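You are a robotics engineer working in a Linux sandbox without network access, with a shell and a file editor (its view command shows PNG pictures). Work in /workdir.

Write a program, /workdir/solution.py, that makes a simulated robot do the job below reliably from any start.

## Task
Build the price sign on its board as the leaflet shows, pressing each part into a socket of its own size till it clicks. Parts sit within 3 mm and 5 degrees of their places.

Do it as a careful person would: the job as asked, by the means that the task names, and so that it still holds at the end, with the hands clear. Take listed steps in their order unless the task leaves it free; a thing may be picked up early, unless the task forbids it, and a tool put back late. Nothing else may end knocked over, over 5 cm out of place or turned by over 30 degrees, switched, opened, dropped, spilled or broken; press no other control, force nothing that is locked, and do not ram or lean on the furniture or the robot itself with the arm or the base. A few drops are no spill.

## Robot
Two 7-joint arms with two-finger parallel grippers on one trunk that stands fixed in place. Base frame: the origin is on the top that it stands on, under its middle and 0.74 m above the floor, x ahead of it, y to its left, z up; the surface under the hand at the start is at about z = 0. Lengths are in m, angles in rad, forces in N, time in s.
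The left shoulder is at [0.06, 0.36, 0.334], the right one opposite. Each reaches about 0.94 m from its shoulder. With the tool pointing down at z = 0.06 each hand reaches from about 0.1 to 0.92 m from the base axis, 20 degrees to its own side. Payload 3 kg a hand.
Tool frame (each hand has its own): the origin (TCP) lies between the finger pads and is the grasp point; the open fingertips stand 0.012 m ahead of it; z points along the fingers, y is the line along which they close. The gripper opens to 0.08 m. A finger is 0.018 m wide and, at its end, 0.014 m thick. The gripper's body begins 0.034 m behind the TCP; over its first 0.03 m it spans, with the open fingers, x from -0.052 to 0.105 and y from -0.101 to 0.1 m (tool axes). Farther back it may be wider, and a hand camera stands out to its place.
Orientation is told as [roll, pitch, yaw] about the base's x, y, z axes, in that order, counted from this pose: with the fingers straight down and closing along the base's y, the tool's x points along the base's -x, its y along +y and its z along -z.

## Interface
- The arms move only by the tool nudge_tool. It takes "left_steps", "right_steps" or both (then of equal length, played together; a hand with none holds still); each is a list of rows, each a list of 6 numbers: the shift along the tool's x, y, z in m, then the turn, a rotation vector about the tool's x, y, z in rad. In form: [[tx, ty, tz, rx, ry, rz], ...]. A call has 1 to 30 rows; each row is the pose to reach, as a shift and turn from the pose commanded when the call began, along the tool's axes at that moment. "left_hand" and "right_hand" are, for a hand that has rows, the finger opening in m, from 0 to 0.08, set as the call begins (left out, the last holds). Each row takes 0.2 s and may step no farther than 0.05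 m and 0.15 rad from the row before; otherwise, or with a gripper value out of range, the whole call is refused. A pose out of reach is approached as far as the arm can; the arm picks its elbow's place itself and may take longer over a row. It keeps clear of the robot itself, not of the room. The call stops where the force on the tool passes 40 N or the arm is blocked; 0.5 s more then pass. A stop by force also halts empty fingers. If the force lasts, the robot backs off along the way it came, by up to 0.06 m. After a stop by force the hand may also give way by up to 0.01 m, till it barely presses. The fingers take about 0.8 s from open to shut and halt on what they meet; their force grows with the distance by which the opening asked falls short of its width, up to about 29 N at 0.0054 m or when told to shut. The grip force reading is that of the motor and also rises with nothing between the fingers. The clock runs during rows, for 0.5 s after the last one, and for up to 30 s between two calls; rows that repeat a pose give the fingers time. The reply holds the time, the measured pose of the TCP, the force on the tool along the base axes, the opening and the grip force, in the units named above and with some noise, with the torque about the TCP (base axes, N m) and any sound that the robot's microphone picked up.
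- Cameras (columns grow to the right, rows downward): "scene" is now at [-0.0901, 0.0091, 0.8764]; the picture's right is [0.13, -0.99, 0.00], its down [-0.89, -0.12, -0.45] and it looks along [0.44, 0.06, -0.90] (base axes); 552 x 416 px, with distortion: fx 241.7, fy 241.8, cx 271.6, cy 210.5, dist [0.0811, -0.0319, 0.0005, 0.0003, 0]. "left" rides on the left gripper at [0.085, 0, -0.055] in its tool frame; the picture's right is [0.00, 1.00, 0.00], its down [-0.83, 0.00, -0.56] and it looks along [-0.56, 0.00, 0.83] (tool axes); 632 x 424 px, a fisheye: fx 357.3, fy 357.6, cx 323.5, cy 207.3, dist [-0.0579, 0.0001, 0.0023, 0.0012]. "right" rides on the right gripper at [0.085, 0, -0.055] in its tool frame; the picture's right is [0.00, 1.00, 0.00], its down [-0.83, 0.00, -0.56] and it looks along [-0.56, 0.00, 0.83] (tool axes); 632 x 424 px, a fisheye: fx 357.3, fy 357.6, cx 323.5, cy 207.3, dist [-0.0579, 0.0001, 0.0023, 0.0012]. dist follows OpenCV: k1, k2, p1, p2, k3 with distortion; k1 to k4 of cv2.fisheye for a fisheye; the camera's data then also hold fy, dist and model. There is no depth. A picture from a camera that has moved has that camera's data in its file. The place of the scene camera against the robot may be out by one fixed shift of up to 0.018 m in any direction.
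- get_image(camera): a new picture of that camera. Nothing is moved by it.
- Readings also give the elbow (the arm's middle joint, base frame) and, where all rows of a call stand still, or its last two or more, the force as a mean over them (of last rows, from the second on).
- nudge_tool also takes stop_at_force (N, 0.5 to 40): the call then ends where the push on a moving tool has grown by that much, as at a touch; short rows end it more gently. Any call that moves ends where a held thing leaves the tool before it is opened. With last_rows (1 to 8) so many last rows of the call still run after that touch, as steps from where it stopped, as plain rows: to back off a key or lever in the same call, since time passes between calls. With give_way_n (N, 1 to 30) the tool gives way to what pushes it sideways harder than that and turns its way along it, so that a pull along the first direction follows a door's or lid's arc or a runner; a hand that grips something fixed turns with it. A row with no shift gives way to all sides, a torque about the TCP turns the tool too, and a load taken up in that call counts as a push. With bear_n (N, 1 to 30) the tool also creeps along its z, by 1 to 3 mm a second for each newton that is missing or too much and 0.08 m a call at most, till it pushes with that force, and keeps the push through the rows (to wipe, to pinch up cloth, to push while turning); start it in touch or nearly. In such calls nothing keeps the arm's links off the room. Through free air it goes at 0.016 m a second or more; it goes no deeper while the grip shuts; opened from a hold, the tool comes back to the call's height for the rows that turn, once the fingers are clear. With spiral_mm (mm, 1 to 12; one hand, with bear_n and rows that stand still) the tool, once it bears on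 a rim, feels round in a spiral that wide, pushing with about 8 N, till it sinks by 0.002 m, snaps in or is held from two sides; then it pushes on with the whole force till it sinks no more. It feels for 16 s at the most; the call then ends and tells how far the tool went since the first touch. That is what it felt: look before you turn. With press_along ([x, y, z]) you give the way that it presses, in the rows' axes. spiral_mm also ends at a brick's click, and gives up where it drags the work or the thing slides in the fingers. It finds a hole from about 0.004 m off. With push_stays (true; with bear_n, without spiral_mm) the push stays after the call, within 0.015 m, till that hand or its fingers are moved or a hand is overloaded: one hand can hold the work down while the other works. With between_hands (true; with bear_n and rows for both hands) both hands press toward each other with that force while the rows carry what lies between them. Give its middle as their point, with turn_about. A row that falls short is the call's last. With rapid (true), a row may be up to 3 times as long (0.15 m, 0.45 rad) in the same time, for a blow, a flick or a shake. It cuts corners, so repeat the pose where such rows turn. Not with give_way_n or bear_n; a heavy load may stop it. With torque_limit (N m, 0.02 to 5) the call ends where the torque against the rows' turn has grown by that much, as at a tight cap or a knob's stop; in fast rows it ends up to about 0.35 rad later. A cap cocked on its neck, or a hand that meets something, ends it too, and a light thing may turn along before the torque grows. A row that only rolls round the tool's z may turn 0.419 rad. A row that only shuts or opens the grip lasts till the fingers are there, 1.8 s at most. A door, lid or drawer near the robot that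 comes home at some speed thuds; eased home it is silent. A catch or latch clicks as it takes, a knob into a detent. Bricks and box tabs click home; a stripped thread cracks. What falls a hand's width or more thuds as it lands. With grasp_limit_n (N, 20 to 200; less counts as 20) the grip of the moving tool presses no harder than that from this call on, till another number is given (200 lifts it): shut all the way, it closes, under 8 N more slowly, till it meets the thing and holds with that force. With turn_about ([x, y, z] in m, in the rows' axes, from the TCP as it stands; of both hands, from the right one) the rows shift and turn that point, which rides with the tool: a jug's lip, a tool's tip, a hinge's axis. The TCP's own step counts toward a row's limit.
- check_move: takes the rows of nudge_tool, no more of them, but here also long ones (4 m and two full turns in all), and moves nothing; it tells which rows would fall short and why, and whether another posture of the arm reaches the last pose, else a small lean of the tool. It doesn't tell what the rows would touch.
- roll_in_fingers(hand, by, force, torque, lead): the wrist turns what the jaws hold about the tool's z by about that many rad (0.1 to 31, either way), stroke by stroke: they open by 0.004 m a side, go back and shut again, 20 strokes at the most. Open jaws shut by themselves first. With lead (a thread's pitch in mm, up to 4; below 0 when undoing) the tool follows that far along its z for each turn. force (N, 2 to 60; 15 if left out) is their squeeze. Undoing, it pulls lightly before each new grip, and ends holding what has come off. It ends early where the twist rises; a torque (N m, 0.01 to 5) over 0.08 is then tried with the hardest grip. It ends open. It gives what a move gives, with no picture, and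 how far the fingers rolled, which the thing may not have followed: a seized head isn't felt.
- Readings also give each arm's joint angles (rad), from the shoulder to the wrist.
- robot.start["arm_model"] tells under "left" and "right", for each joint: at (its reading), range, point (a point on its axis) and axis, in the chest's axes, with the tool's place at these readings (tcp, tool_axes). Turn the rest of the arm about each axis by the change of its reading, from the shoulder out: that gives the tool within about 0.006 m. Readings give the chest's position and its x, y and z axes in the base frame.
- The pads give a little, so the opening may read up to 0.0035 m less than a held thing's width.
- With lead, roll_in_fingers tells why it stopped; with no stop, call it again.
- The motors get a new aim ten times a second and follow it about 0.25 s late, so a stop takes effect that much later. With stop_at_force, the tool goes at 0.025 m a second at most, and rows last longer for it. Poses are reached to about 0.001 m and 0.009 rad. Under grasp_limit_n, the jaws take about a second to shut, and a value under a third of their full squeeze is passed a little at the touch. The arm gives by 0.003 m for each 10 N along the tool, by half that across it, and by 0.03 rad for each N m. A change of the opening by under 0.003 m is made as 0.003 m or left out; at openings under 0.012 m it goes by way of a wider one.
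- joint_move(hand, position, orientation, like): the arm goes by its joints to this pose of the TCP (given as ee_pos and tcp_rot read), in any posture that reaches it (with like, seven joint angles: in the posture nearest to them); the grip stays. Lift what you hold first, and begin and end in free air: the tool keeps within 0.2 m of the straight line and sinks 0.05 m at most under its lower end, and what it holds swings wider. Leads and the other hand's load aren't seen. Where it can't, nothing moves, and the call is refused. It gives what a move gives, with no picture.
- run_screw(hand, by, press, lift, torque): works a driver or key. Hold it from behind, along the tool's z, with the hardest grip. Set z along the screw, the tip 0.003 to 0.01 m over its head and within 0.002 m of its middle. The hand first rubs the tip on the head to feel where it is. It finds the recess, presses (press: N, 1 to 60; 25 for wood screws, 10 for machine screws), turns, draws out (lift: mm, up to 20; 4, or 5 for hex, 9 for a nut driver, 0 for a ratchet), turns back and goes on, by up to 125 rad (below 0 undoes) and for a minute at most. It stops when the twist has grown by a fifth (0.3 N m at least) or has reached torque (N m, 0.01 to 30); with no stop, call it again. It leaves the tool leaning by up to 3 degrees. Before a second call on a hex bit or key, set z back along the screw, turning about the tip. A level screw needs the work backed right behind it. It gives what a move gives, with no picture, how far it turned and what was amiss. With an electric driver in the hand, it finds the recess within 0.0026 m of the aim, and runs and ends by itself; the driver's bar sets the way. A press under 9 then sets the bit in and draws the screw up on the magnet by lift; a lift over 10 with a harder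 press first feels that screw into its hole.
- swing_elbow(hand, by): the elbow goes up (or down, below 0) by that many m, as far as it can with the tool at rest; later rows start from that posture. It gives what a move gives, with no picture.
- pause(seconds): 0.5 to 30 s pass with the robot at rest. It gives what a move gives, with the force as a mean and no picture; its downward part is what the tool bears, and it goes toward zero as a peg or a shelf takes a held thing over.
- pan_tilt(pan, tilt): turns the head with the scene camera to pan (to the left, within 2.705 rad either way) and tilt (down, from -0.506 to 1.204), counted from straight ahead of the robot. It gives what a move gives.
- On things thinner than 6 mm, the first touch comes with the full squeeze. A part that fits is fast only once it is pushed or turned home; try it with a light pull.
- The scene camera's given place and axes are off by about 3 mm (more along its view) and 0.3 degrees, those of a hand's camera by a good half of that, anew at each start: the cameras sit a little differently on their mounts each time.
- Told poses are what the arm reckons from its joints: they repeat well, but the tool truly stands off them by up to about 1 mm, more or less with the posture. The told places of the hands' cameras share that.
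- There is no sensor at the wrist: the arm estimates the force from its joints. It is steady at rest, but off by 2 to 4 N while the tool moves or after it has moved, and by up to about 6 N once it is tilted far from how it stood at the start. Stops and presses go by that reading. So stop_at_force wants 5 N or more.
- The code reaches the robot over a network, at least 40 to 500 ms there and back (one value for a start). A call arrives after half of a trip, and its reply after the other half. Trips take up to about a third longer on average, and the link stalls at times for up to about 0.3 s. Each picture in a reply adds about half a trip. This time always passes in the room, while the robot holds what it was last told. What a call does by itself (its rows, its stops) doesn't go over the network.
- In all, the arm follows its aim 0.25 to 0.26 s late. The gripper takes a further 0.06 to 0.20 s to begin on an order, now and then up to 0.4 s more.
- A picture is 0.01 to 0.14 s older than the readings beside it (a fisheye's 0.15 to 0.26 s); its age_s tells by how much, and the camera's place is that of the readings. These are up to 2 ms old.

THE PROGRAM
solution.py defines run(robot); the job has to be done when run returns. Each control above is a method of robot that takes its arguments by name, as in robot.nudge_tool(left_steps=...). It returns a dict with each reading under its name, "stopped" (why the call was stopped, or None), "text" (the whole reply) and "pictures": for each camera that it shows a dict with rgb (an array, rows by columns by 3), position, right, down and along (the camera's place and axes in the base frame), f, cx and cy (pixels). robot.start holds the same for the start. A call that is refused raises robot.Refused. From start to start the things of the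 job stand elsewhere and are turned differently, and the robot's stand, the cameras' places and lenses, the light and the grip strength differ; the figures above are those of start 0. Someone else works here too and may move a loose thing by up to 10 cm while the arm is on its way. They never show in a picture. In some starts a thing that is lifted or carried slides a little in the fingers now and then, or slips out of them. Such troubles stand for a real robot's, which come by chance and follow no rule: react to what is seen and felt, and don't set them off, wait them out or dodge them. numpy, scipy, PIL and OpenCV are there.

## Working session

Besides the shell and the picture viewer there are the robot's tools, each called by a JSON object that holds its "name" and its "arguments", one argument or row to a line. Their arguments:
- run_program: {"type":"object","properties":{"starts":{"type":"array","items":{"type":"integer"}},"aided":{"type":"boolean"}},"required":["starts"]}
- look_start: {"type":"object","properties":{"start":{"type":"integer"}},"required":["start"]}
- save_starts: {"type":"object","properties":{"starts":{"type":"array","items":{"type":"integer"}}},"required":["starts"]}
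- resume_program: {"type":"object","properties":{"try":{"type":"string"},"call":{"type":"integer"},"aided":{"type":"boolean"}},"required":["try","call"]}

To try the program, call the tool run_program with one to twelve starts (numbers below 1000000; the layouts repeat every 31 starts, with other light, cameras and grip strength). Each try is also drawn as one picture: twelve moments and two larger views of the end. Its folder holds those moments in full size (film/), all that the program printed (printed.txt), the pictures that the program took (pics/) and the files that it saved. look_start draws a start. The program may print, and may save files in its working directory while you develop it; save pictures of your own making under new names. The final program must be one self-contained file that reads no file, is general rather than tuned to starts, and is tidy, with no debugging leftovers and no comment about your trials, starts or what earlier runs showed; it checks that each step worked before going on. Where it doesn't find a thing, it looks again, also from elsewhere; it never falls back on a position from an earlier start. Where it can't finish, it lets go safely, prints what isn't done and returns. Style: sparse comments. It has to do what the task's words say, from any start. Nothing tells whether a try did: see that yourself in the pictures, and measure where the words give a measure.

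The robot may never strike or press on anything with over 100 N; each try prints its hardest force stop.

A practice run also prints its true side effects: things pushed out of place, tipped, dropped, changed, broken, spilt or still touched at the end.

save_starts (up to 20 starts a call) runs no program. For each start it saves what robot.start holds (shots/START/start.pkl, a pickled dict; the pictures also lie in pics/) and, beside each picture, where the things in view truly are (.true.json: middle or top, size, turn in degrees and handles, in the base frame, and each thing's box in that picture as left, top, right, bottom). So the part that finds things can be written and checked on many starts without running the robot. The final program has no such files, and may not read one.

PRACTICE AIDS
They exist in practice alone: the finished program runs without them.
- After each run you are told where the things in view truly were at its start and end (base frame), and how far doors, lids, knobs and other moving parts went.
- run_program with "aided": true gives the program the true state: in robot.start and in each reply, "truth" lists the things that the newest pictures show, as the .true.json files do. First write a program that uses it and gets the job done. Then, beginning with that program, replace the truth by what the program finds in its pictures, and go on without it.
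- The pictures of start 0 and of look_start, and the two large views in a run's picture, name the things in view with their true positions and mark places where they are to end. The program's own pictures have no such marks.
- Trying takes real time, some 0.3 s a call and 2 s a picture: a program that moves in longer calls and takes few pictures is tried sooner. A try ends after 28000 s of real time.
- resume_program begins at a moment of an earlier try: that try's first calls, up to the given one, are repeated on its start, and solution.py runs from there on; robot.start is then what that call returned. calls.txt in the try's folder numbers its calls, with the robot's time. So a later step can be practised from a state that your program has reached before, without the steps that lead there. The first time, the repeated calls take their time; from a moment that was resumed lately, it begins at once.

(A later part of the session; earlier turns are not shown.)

View /workdir/dev/m0.png

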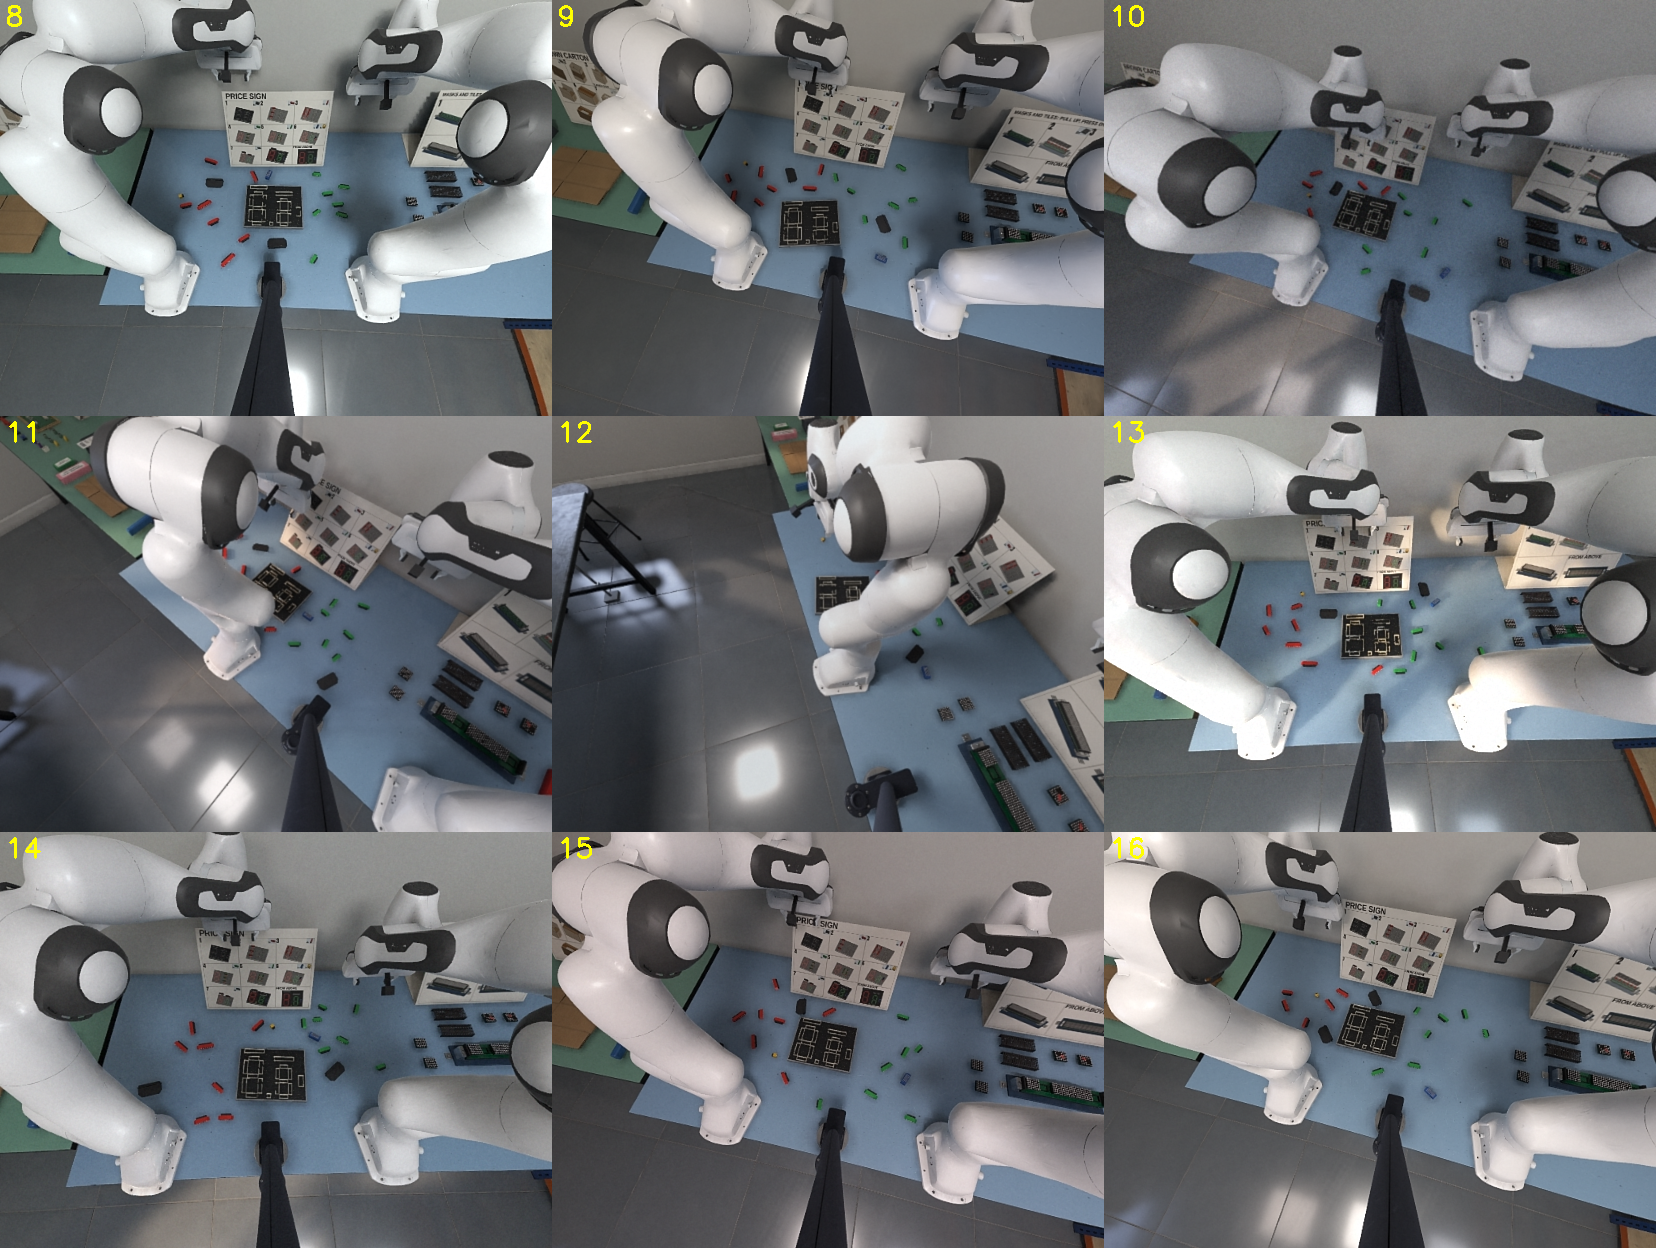

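View /workdir/dev/m1.png

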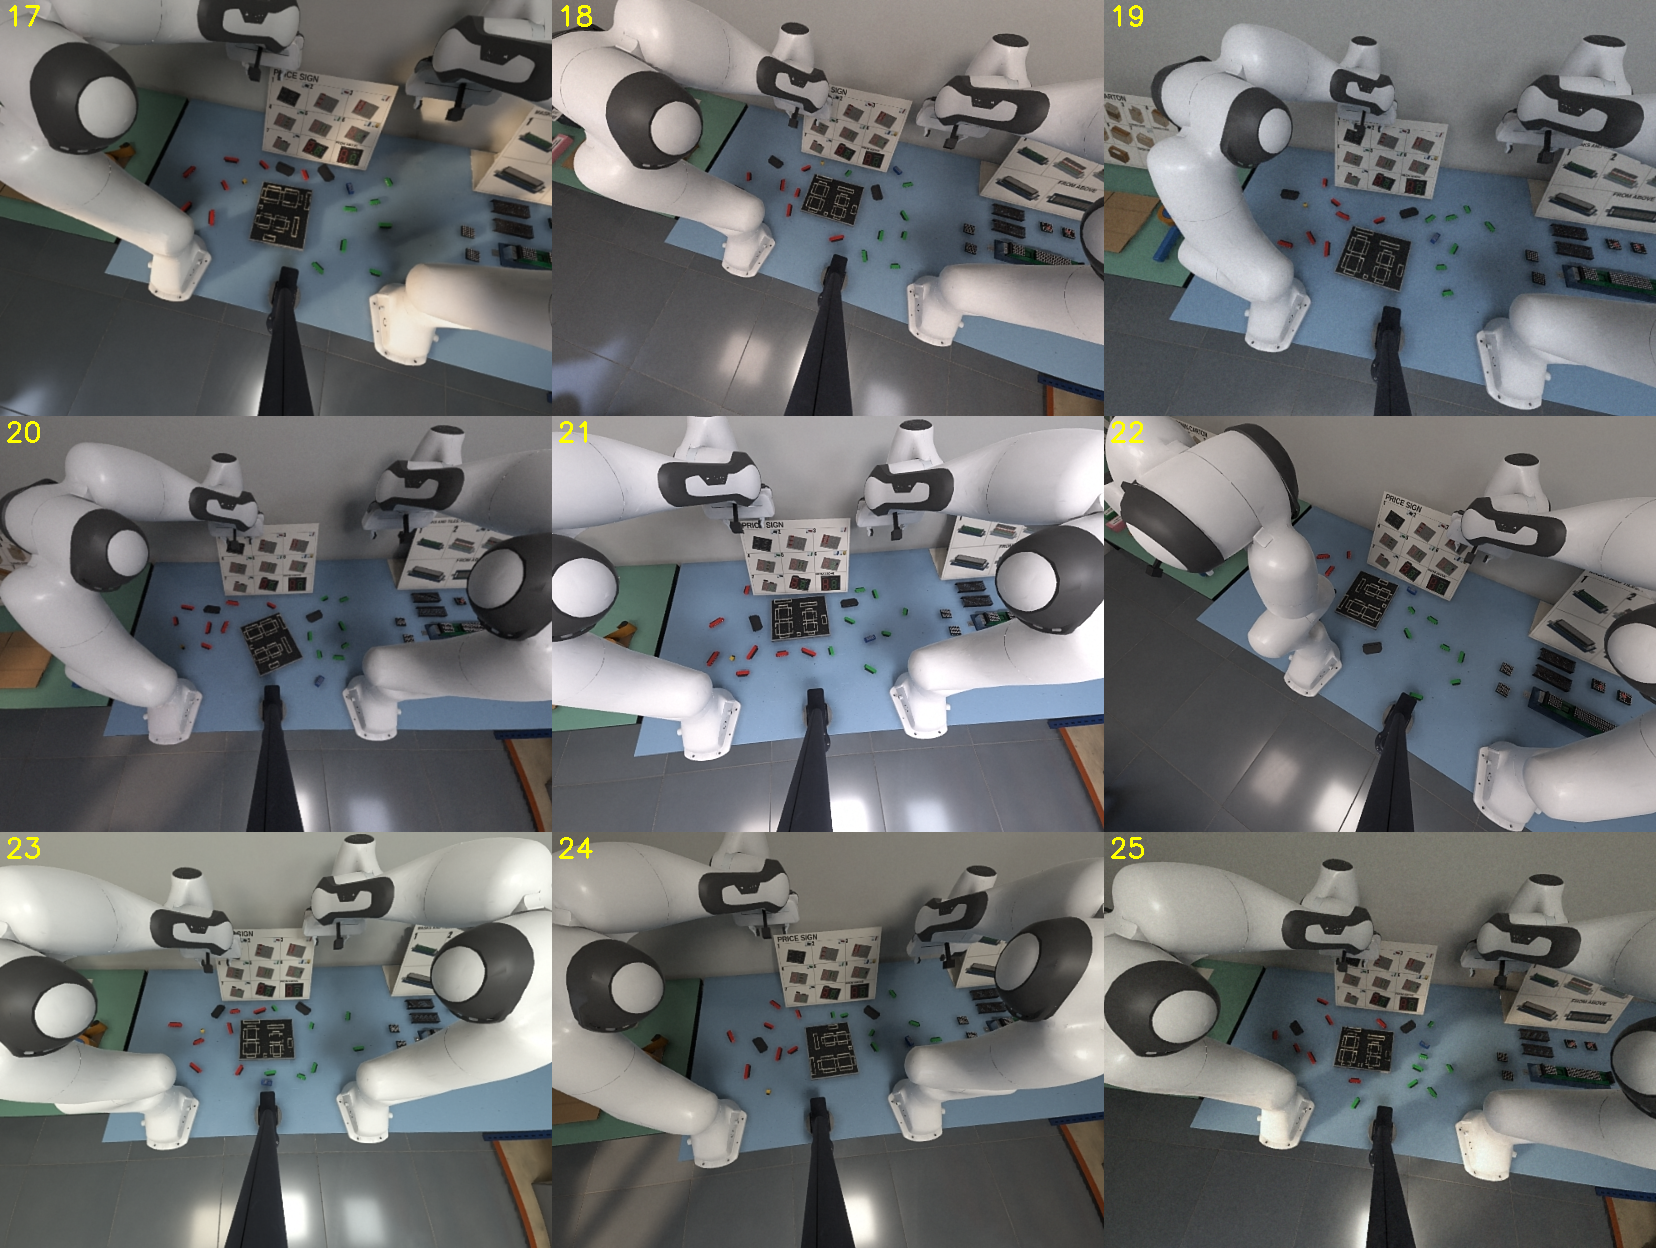

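View /workdir/dev/m2.png

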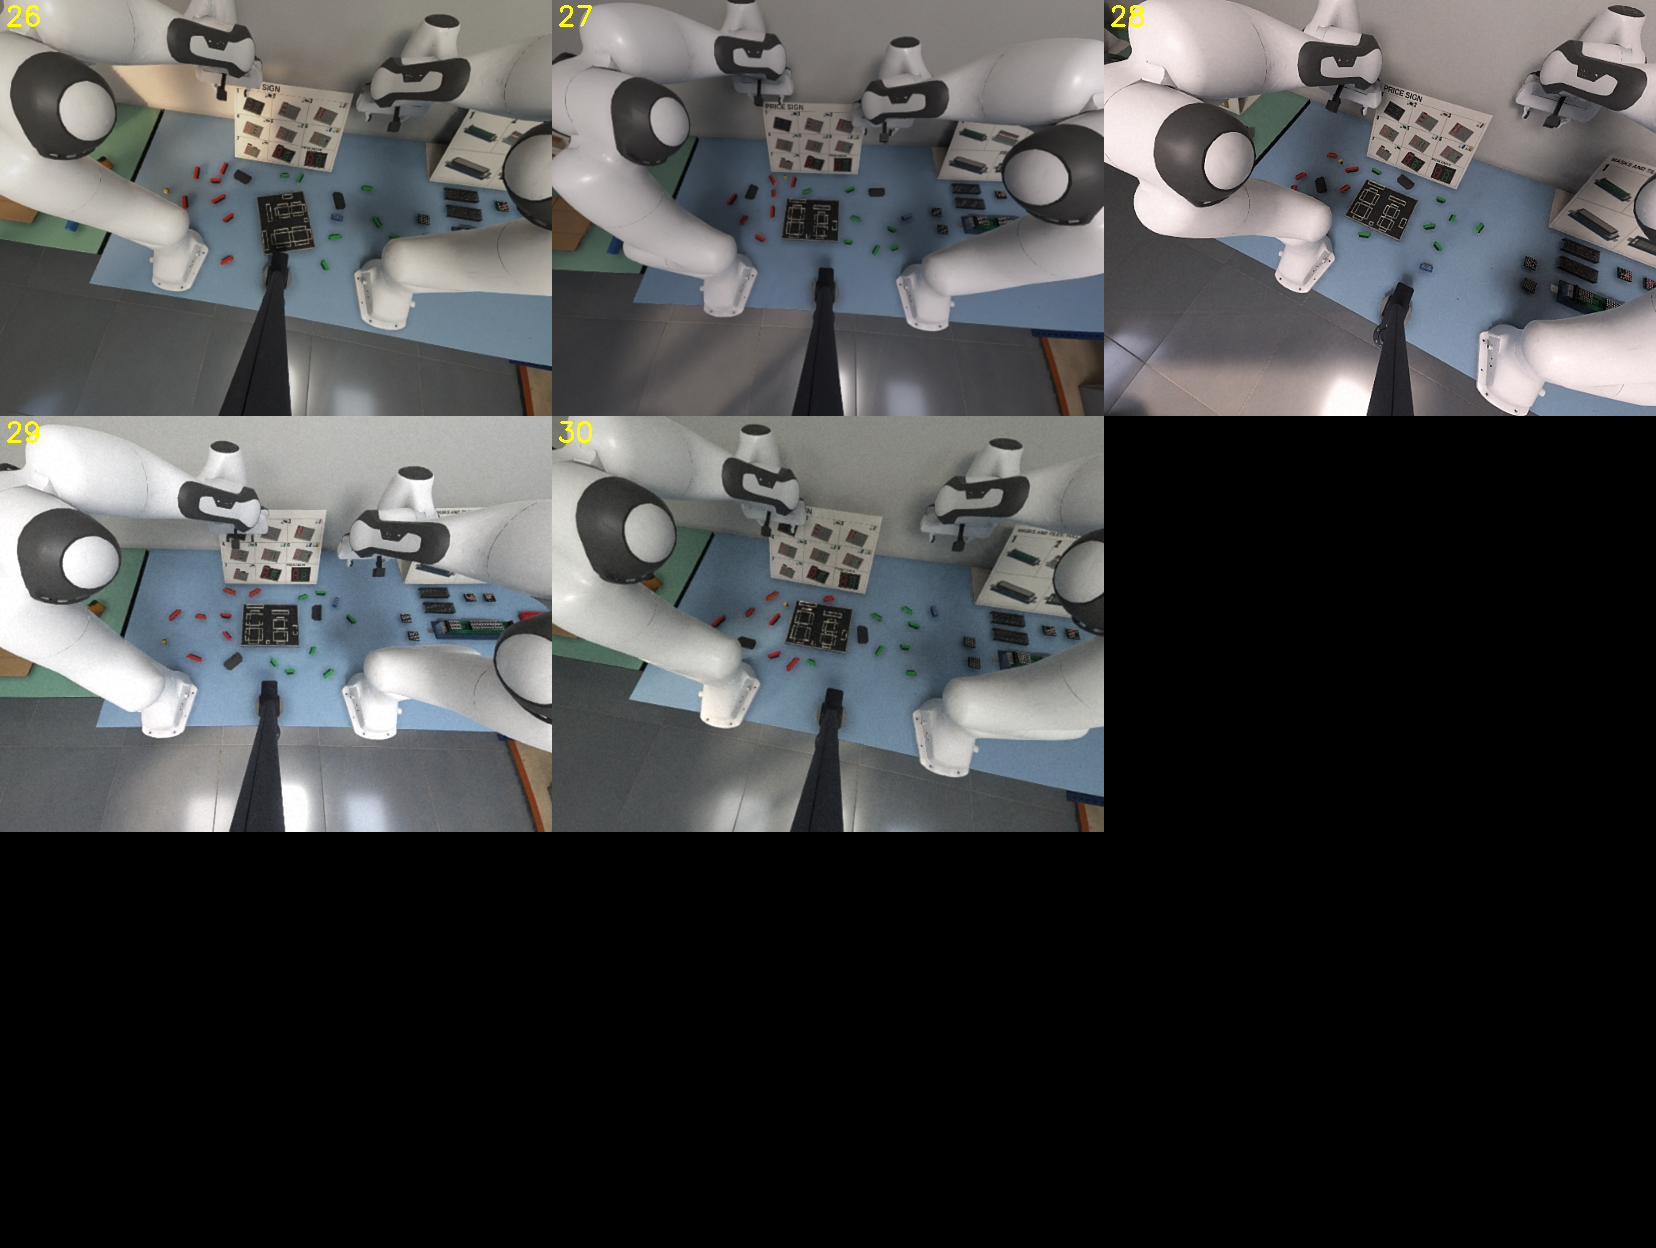

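```bash
cd /workdir; cat > dev/lib0.py <<'EOF'
import numpy as np, cv2, pickle
from scipy.spatial.transform import Rotation as Rot
R0 = np.diag([-1.0, 1.0, -1.0])
def rpy2R(r): return Rot.from_euler('xyz', r).as_matrix() @ R0
def R2rpy(R): return Rot.from_matrix(R @ R0.T).as_euler('xyz')
class Arm:
    def __init__(s, robot, side):
        s.r, s.side = robot, side
        s.read(robot.start); s.cp, s.cR = s.p.copy(), s.R.copy()
    def read(s, o):
        s.o = o
        s.p = np.array(o[s.side + '_ee_pos']); s.R = rpy2R(o[s.side + '_tcp_rot'])
    def go(s, p, R=None, hand=None, step=0.045, rstep=0.14, hold=0, **kw):
        R = s.cR if R is None else R
        d = s.cR.T @ (np.array(p) - s.cp); w = Rot.from_matrix(s.cR.T @ R).as_rotvec()
        n = int(max(1, np.ceil(np.linalg.norm(d) / step), np.ceil(np.linalg.norm(w) / rstep)))
        rows = [list(np.r_[d, w] * (i + 1) / n) for i in range(n)]
        rows += [rows[-1]] * hold
        a = {s.side + '_steps': rows}
        if hand is not None: a[s.side + '_hand'] = hand
        o = s.r.nudge_tool(**a, **kw); s.read(o)
        if o['stopped'] or np.linalg.norm(s.p - p) > 0.004: s.cp, s.cR = s.p.copy(), s.R.copy()
        else: s.cp, s.cR = np.array(p, float), R
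        return o
N = [0]
def snap(robot, cam, tag=''):
    o = robot.get_image(camera=cam)
    pickle.dump(o, open(f'snap{N[0]:03d}{tag}.pkl', 'wb')); N[0] += 1
    return o
EOF
cat dev/lib0.py > solution.py; cat >> solution.py <<'EOF'
import time
def run(robot):
    L, R = Arm(robot, 'left'), Arm(robot, 'right')
    o = L.go([0.36, 0.0, 0.28], rpy2R([0, -0.3, 0])); print(o['text'], o['pictures'].keys(), o.keys())
    o = snap(robot, 'left'); print(o['text'])
    for y in (0.1, 0.0, -0.1):
        for (x, z) in ((0.53, 0.24), (0.5, 0.16), (0.48, 0.09)):
            o = L.go([x, y, z], rpy2R([0, -0.3, 0]), hold=1); print(o['stopped'], L.p)
            snap(robot, 'left')
    L.go([0.35, 0, 0.2], rpy2R([0, 0.0, 0]))
    for p in ([0.3, 0, 0.15], [0.29, 0.05, 0.07], [0.37, 0.05, 0.07], [0.37, -0.05, 0.07], [0.29, -0.05, 0.07]):
        o = L.go(p, rpy2R([0, 0.3, 0]), hold=1); print(o['stopped'], L.p)
        snap(robot, 'left')
    print(robot.start.get('truth'))
    L.go([0.3, 0, 0.2], rpy2R([0, 0.0, 0]))
    for t in robot.start['truth']:
        if t['name'] in ('sign board',): continue
        c = np.array(t['centre'])
        if c[1] > 0.05 and c[0] > 0.3 and c[0] < 0.5:
            L.go([c[0], c[1], 0.1], rpy2R([0, 0.0, 0]))
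            L.go([c[0], c[1], 0.04], rpy2R([0, 0.0, 0]), hold=1); print(t); snap(robot, 'left')
            L.go([c[0], c[1], 0.1], rpy2R([0, 0.0, 0]))
EOF
```

```text
(no output)
```

{"name": "run_program", "arguments": {
  "starts": [3],
  "aided": true
}}

```text
start 3: the program ran to its end; ended at 54 s after 52 calls; force stops 0; side effects: none; picture: runs/004_start3/film.png
truly, at the start (base frame, m): sign board middle [0.325, 0.0, 0.012], turned -90.0 degrees; short red bar middle [0.15, 0.197, 0.007], turned -42.0 degrees; short red bar middle [0.319, 0.316, 0.007], turned -122.0 degrees; short red bar middle [0.303, 0.183, 0.007], turned 23.0 degrees; long red bar middle [0.487, 0.026, 0.007], turned 0.0 degrees; long red bar middle [0.562, 0.274, 0.007], turned -69.0 degrees; long red bar middle [0.435, 0.34, 0.007], turned -58.0 degrees; long red bar middle [0.382, 0.187, 0.007], turned 152.0 degrees; short green bar middle [0.463, -0.042, 0.006], turned -167.0 degrees; short green bar middle [0.316, -0.158, 0.006], turned -161.0 degrees; short green bar middle [0.415, -0.349, 0.006], turned -83.0 degrees; long green bar middle [0.18, -0.174, 0.006], turned 103.0 degrees; long green bar middle [0.49, -0.113, 0.006], turned 78.0 degrees; long green bar middle [0.313, -0.291, 0.006], turned -32.0 degrees; long green bar middle [0.368, -0.212, 0.006], turned -79.0 degrees; yellow dot middle [0.424, 0.275, 0.007], turned -74.0 degrees
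truly, at the end (base frame, m): sign board middle [0.325, 0.0, 0.012], turned -90.0 degrees; short red bar middle [0.15, 0.197, 0.007], turned -42.0 degrees; short red bar middle [0.396, 0.362, 0.007], turned -125.0 degrees; short red bar middle [0.303, 0.183, 0.007], turned 23.0 degrees; long red bar middle [0.487, 0.026, 0.007], turned 0.0 degrees; long red bar middle [0.562, 0.274, 0.007], turned -69.0 degrees; long red bar middle [0.435, 0.34, 0.007], turned -58.0 degrees; long red bar middle [0.382, 0.187, 0.007], turned 152.0 degrees; short green bar middle [0.463, -0.042, 0.006], turned -167.0 degrees; short green bar middle [0.316, -0.158, 0.006], turned -161.0 degrees; short green bar middle [0.415, -0.349, 0.006], turned -83.0 degrees; long green bar middle [0.18, -0.174, 0.006], turned 103.0 degrees; long green bar middle [0.49, -0.113, 0.006], turned 78.0 degrees; long green bar middle [0.313, -0.291, 0.006], turned -32.0 degrees; long green bar middle [0.368, -0.212, 0.006], turned -79.0 degrees; yellow dot middle [0.424, 0.275, 0.007], turned -74.0 degrees
: 23.0, 'tilt': 90, 'foot_top_z': [0.0, 0.014]}, {'name': 'long red bar', 'centre': [0.487, 0.026, 0.007], 'size': [0.014, 0.064, 0.018], 'yaw': 0.0, 'tilt': 90, 'foot_top_z': [0.0, 0.014]}, {'name': 'long red bar', 'centre': [0.562, 0.274, 0.007], 'size': [0.014, 0.064, 0.018], 'yaw': -69.0, 'tilt': 90, 'foot_top_z': [0.0, 0.014]}, {'name': 'long red bar', 'centre': [0.435, 0.34, 0.007], 'size': [0.014, 0.064, 0.018], 'yaw': -58.0, 'tilt': 90, 'foot_top_z': [0.0, 0.014]}, {'name': 'long red bar', 'centre': [0.382, 0.187, 0.007], 'size': [0.014, 0.064, 0.018], 'yaw': 152.0, 'tilt': 90, 'foot_top_z': [0.0, 0.014]}, {'name': 'short green bar', 'centre': [0.463, -0.042, 0.006], 'size': [0.04, 0.012, 0.018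], 'yaw': -167.0, 'tilt': 90, 'foot_top_z': [0.0, 0.012]}, {'name': 'short green bar', 'centre': [0.316, -0.158, 0.006], 'size': [0.04, 0.012, 0.018], 'yaw': -161.0, 'tilt': 90, 'foot_top_z': [0.0, 0.012]}, {'name': 'short green bar', 'centre': [0.415, -0.349, 0.006], 'size': [0.04, 0.012, 0.018], 'yaw': -83.0, 'tilt': 90, 'foot_top_z': [0.0, 0.012]}, {'name': 'long green bar', 'centre': [0.18, -0.174, 0.006], 'size': [0.012, 0.05, 0.018], 'yaw': 103.0, 'tilt': 90, 'foot_top_z': [0.0, 0.012]}, {'name': 'long green bar', 'centre': [0.49, -0.113, 0.006], 'size': [0.012, 0.05, 0.018], 'yaw': 78.0, 'tilt': 90, 'foot_top_z': [0.0, 0.012]}, {'name': 'long green bar', 'centre': [0.313, -0.291, 0.006], 'size': [0.012, 0.05, 0.018], 'yaw': -32.0, 'tilt': 90, 'foot_top_z': [0.0, 0.012]}, {'name': 'long green bar', 'centre': [0.368, -0.212, 0.006], 'size': [0.012, 0.05, 0.018], 'yaw': -79.0, 'tilt': 90, 'foot_top_z': [0.0, 0.012]}, {'name': 'yellow dot', 'centre': [0.424, 0.275, 0.007], 'size': [0.014, 0.014, 0.018], 'yaw': -74.0, 'tilt': 90, 'foot_top_z': [0.0, 0.014]}]
{'name': 'short red bar', 'centre': [0.319, 0.316, 0.007], 'size': [0.05, 0.014, 0.018], 'yaw': -122.0, 'tilt': 90, 'foot_top_z': [0.0, 0.014]}
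{'name': 'short red bar', 'centre': [0.303, 0.183, 0.007], 'size': [0.05, 0.014, 0.018], 'yaw': 23.0, 'tilt': 90, 'foot_top_z': [0.0, 0.014]}
{'name': 'long red bar', 'centre': [0.435, 0.34, 0.007], 'size': [0.014, 0.064, 0.018], 'yaw': -58.0, 'tilt': 90, 'foot_top_z': [0.0, 0.014]}
{'name': 'long red bar', 'centre': [0.382, 0.187, 0.007], 'size': [0.014, 0.064, 0.018], 'yaw': 152.0, 'tilt': 90, 'foot_top_z': [0.0, 0.014]}
{'name': 'yellow dot', 'centre': [0.424, 0.275, 0.007], 'size': [0.014, 0.014, 0.018], 'yaw': -74.0, 'tilt': 90, 'foot_top_z': [0.0, 0.014]}
```

```bash
cd /workdir; ls runs/004_start3 runs/004_start3/*/; head -c 3500 runs/004_start3/printed.txt; head -20 runs/004_start3/calls.txt | cut -c1-300
```

```text
runs/004_start3:
calls.txt
film
film.png
pics
printed.txt
snap000.pkl
snap001.pkl
snap002.pkl
snap003.pkl
snap004.pkl
snap005.pkl
snap006.pkl
snap007.pkl
snap008.pkl
snap009.pkl
snap010.pkl
snap011.pkl
snap012.pkl
snap013.pkl
snap014.pkl
snap015.pkl
snap016.pkl
snap017.pkl
snap018.pkl
snap019.pkl
solution.py

runs/004_start3/film/:
00_0s.png
01_6s.png
02_11s.png
03_17s.png
04_22s.png
05_27s.png
06_27s.png
07_34s.png
08_40s.png
09_46s.png
10_52s.png
11_54s.png

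runs/004_start3/pics/:
000_left.json
000_left.png
000_right.json
000_right.png
000_scene.json
000_scene.png
002_left.json
002_left.png
004_left.json
004_left.png
007_left.json
007_left.png
009_left.json
009_left.png
011_left.json
011_left.png
014_left.json
014_left.png
016_left.json
016_left.png
018_left.json
018_left.png
021_left.json
021_left.png
023_left.json
023_left.png
027_left.json
027_left.png
029_left.json
029_left.png
031_left.json
031_left.png
034_left.json
034_left.png
036_left.json
036_left.png
041_left.json
041_left.png
046_left.json
046_left.png
050_left.json
050_left.png
055_left.json
055_left.png
060_left.json
060_left.png
time: 1.9
left_ee_pos: [0.3591, -0.0002, 0.2803]
left_tcp_rot: [-0.002, -0.305, 0.0]
left_force: [1.1, 0.6, 0.8]
left_ft_torque: [-0.14, 0.1, -0.07]
left_gripper_width: 0.0799
left_finger_force: 0.0
left_joint angles: [0.843, -0.244, 0.087, 2.539, -0.351, 0.689, 1.183]
left_elbow: [0.057, 0.3531, 0.6608]
right_ee_pos: [0.422, -0.3352, 0.2987]
right_tcp_rot: [0.0, 0.0, 0.002]
right_force: [0.3, 0.2, 0.1]
right_ft_torque: [-0.02, 0.07, 0.02]
right_gripper_width: 0.0799
right_finger_force: 0.1
right_joint angles: [0.012, -0.539, 0.054, 2.691, 0.035, 0.99, 0.04]
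right_elbow: [-0.0323, -0.357, 0.6471]
left joints allow a turn about the tool's z of: [5.236, -0.873]
chest position: [-0.0, 0.0, 0.3339]
chest axes: [[1.0, 0.0, 0.0], [0.0, 1.0, 0.0], [0.0, 0.0, 1.0]]
head pan, tilt: [0.072, 1.122] dict_keys([]) dict_keys(['stopped', 'text', 'time', 'left_ee_pos', 'left_tcp_rot', 'left_force', 'left_ft_torque', 'left_gripper_width', 'left_finger_force', 'left_joint angles', 'left_elbow', 'right_ee_pos', 'right_tcp_rot', 'right_force', 'right_ft_torque', 'right_gripper_width', 'right_finger_force', 'right_joint angles', 'right_elbow', "left joints allow a turn about the tool's z of", 'chest position', 'chest axes', 'head pan, tilt', 'truth', 'pictures'])
taken
None [0.53   0.1007 0.2399]
None [0.5    0.1005 0.1604]
None [0.4801 0.1002 0.0905]
None [5.301e-01 2.000e-04 2.400e-01]
None [0.5    0.     0.1596]
None [ 4.801e-01 -2.000e-04  8.950e-02]
None [ 0.5298 -0.1003  0.24  ]
None [ 0.5001 -0.0999  0.1598]
None [ 0.4799 -0.0996  0.09  ]
None [ 2.998e-01 -2.000e-04  1.496e-01]
None [0.2901 0.0503 0.0696]
None [0.3699 0.0502 0.0694]
None [ 0.3699 -0.0504  0.0696]
None [ 0.2901 -0.05    0.0699]
[{'name': 'sign board', 'centre': [0.325, 0.0, 0.012], 'size': [0.24, 0.195, 0.024], 'yaw': -90.0, 'tilt': 0, 'foot_top_z': [0.0, 0.024]}, {'name': 'short red bar', 'centre': [0.15, 0.197, 0.007], 'size': [0.05, 0.014, 0.018], 'yaw': -42.0, 'tilt': 90, 'foot_top_z': [0.0, 0.014]}, {'name': 'short red bar', 'centre': [0.319, 0.316, 0.007], 'size': [0.05, 0.014, 0.018], 'yaw': -122.0, 'tilt': 90, 'foot_top_z': [0.0, 0.014]}, {'name': 'short red bar', 'centre': [0.303, 0.183, 0.007], 'size': [0.05, 0.014, 0.018], 'yaw': 23.0, 'tilt': 90, 'foot_top_z': [0.0, 0.014]}, {'name': 'long red bar', 'centre': [0.487, 0.026, 0.007], 'size': [0.014, 0.064, 0.018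], 'yaw': 0.0, 'tilt': 90, 'foot_top_z': [0.0, 0.014]}, {'name': 'long red bar', 'centre': [0.562, 0.274, 0.007], 'size': [0.014, 0.064, 0.018], 'yaw': -69.0, 'tilt': 90, 'foot_top_z': [0.0, 0.014]}, {'name': 'long red bar', 'centre': [0.435, 0.34, 0.007], 'size': [0.014, 0.064, 0.018], 'yaw': -58.0, 'tilt': 90, 'foot_top_z': [0.0, 0.014]}, {'name': 'long red bar', 'centre': [0.382, 0.187, 0.007], 'size': [0.014, 0.064, 0.018], 'yaw': 152.0, 'tilt': 90, 'foot_top_z': [0.0, 0.014]}, {'name': 'short green bar', 'centre': [0.463, -0.042, 0.006], 'size': [0.04, 0.012, 0.018], 'yaw': -167.0, 'tilt': 90, 'foot_top_z': [0.0, 0.012]}, {'name': 'short green bar', 'centre': [0.316, -0.158, 0.006], 'size': [0.04, 0.012, 0.018], 'yaw': -161.0, 'tilt': 90, 'foot_top_z': [0.0, 0.012]}, {'name': 'short green bar', 'centre': [0.415, -0.349, 0.006], 'size': [0.04, 0.012, 0.018], 'yaw': -83.0, 'tilt': 90, 'foot_top_z': [0.0, 0.012]}, {'name': 'long green bar', 'centre': [0.18, -0.174, 0.006], 'size': [0.012, 0.05, 0.018], 'yaw': 103.0, 'tilt': 90, 'foot_top_z': [0.0, 0.012]}, {'name': 'long green bar', 'centre': [0.49, -0.113, 0.006], 1 1.9 s nudge_tool
2 2.1 s get_image
3 4.1 s nudge_tool
4 4.3 s get_image
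5 5.9 s nudge_tool
6 6.1 s get_image
7 7.5 s nudge_tool
8 7.7 s get_image
9 9.7 s nudge_tool
10 9.9 s get_image
11 11.2 s nudge_tool
12 11.4 s get_image
13 12.8 s nudge_tool
14 13.0 s get_image
15 15.2 s nudge_tool
16 15.5 s get_image
17 16.8 s nudge_tool
18 17.1 s get_image
19 18.4 s nudge_tool
20 18.6 s get_image
```

View /workdir/runs/004_start3/film.png

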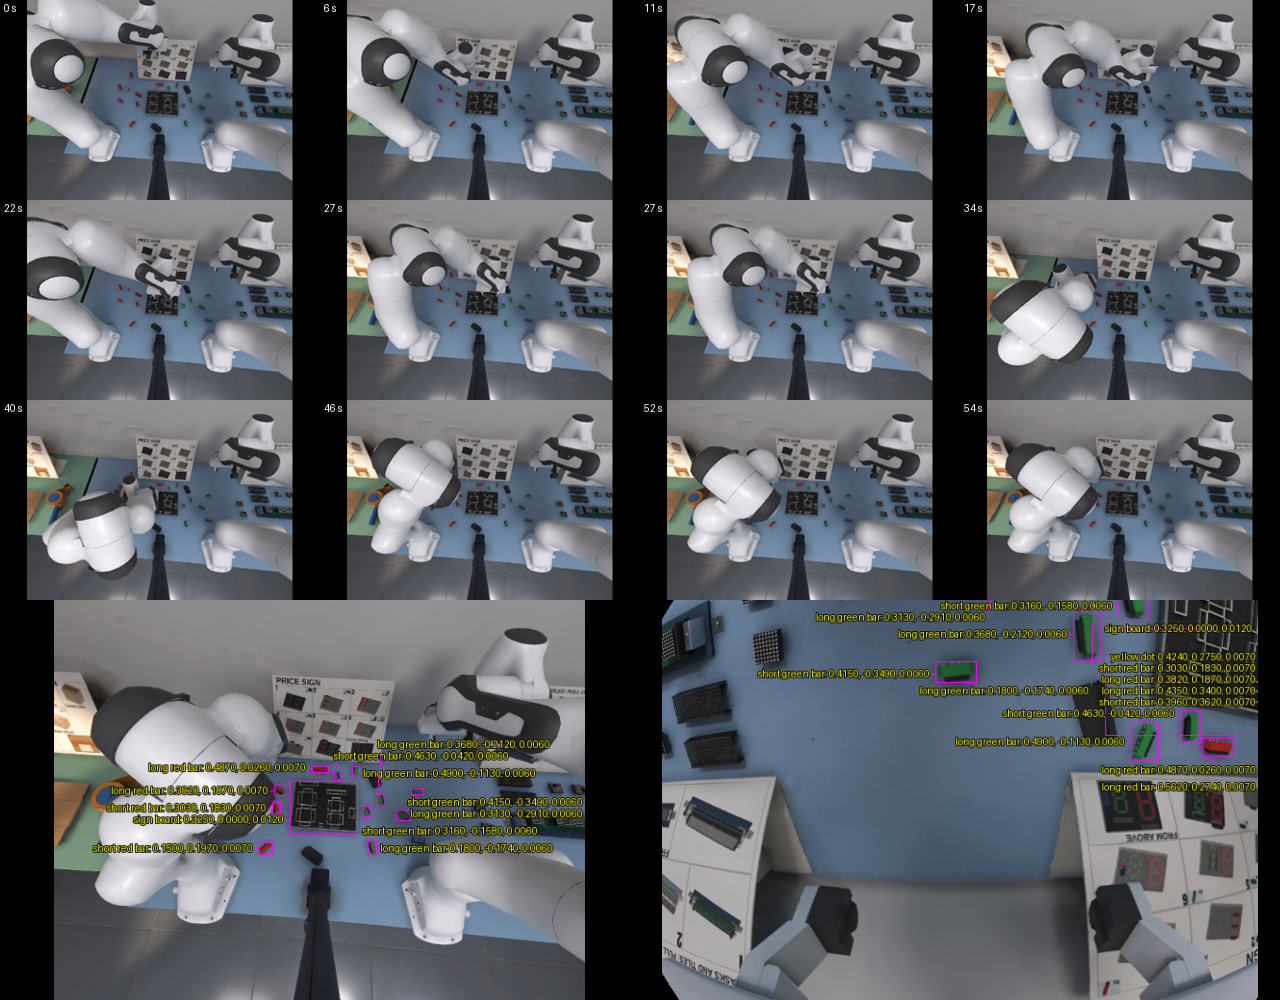

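```bash
cd /workdir; cat > dev/mont.py <<'EOF'
import sys,pickle,cv2,numpy as np,glob
def load(f):
    if f.endswith('.png'): return cv2.imread(f)[:,:,::-1]
    o=pickle.load(open(f,'rb')); o=o.get('pictures',None) and list(o['pictures'].values())[0] or o
    return o['rgb']
def mont(fs,out,cols=2,s=1.0,rot=True,gamma=1.0,crop=None):
    ims=[]
    for f in fs:
        im=load(f) if isinstance(f,str) else f
        if crop: im=im[crop[1]:crop[3],crop[0]:crop[2]]
        if rot: im=im[::-1,::-1]
        im=(255*(im/255.)**gamma).astype(np.uint8)
        ims.append(cv2.resize(im,None,fx=s,fy=s,interpolation=cv2.INTER_CUBIC))
    h=max(i.shape[0] for i in ims);w=max(i.shape[1] for i in ims)
    ims=[np.pad(i,((0,h-i.shape[0]),(0,w-i.shape[1]),(0,0))) for i in ims]
    while len(ims)%cols: ims.append(ims[0]*0)
    cv2.imwrite(out,np.vstack([np.hstack(ims[i:i+cols]) for i in range(0,len(ims),cols)])[:,:,::-1])
EOF
python3 -c "
import sys; sys.path.insert(0,'dev')
from mont import *
f=sorted(glob.glob('runs/004_start3/snap*.pkl'))
mont(f[:1]+f[4:7],'dev/m0.png',2,1.5,gamma=0.7)
mont([f[1],f[7],f[3],f[9]],'dev/m1.png',2,1.5,gamma=0.7)
mont(f[10:14],'dev/m2.png',2,1.5,gamma=0.6)
mont(f[16:20],'dev/m3.png',2,1.5,gamma=0.7)
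"
```

```text
(no output)
```

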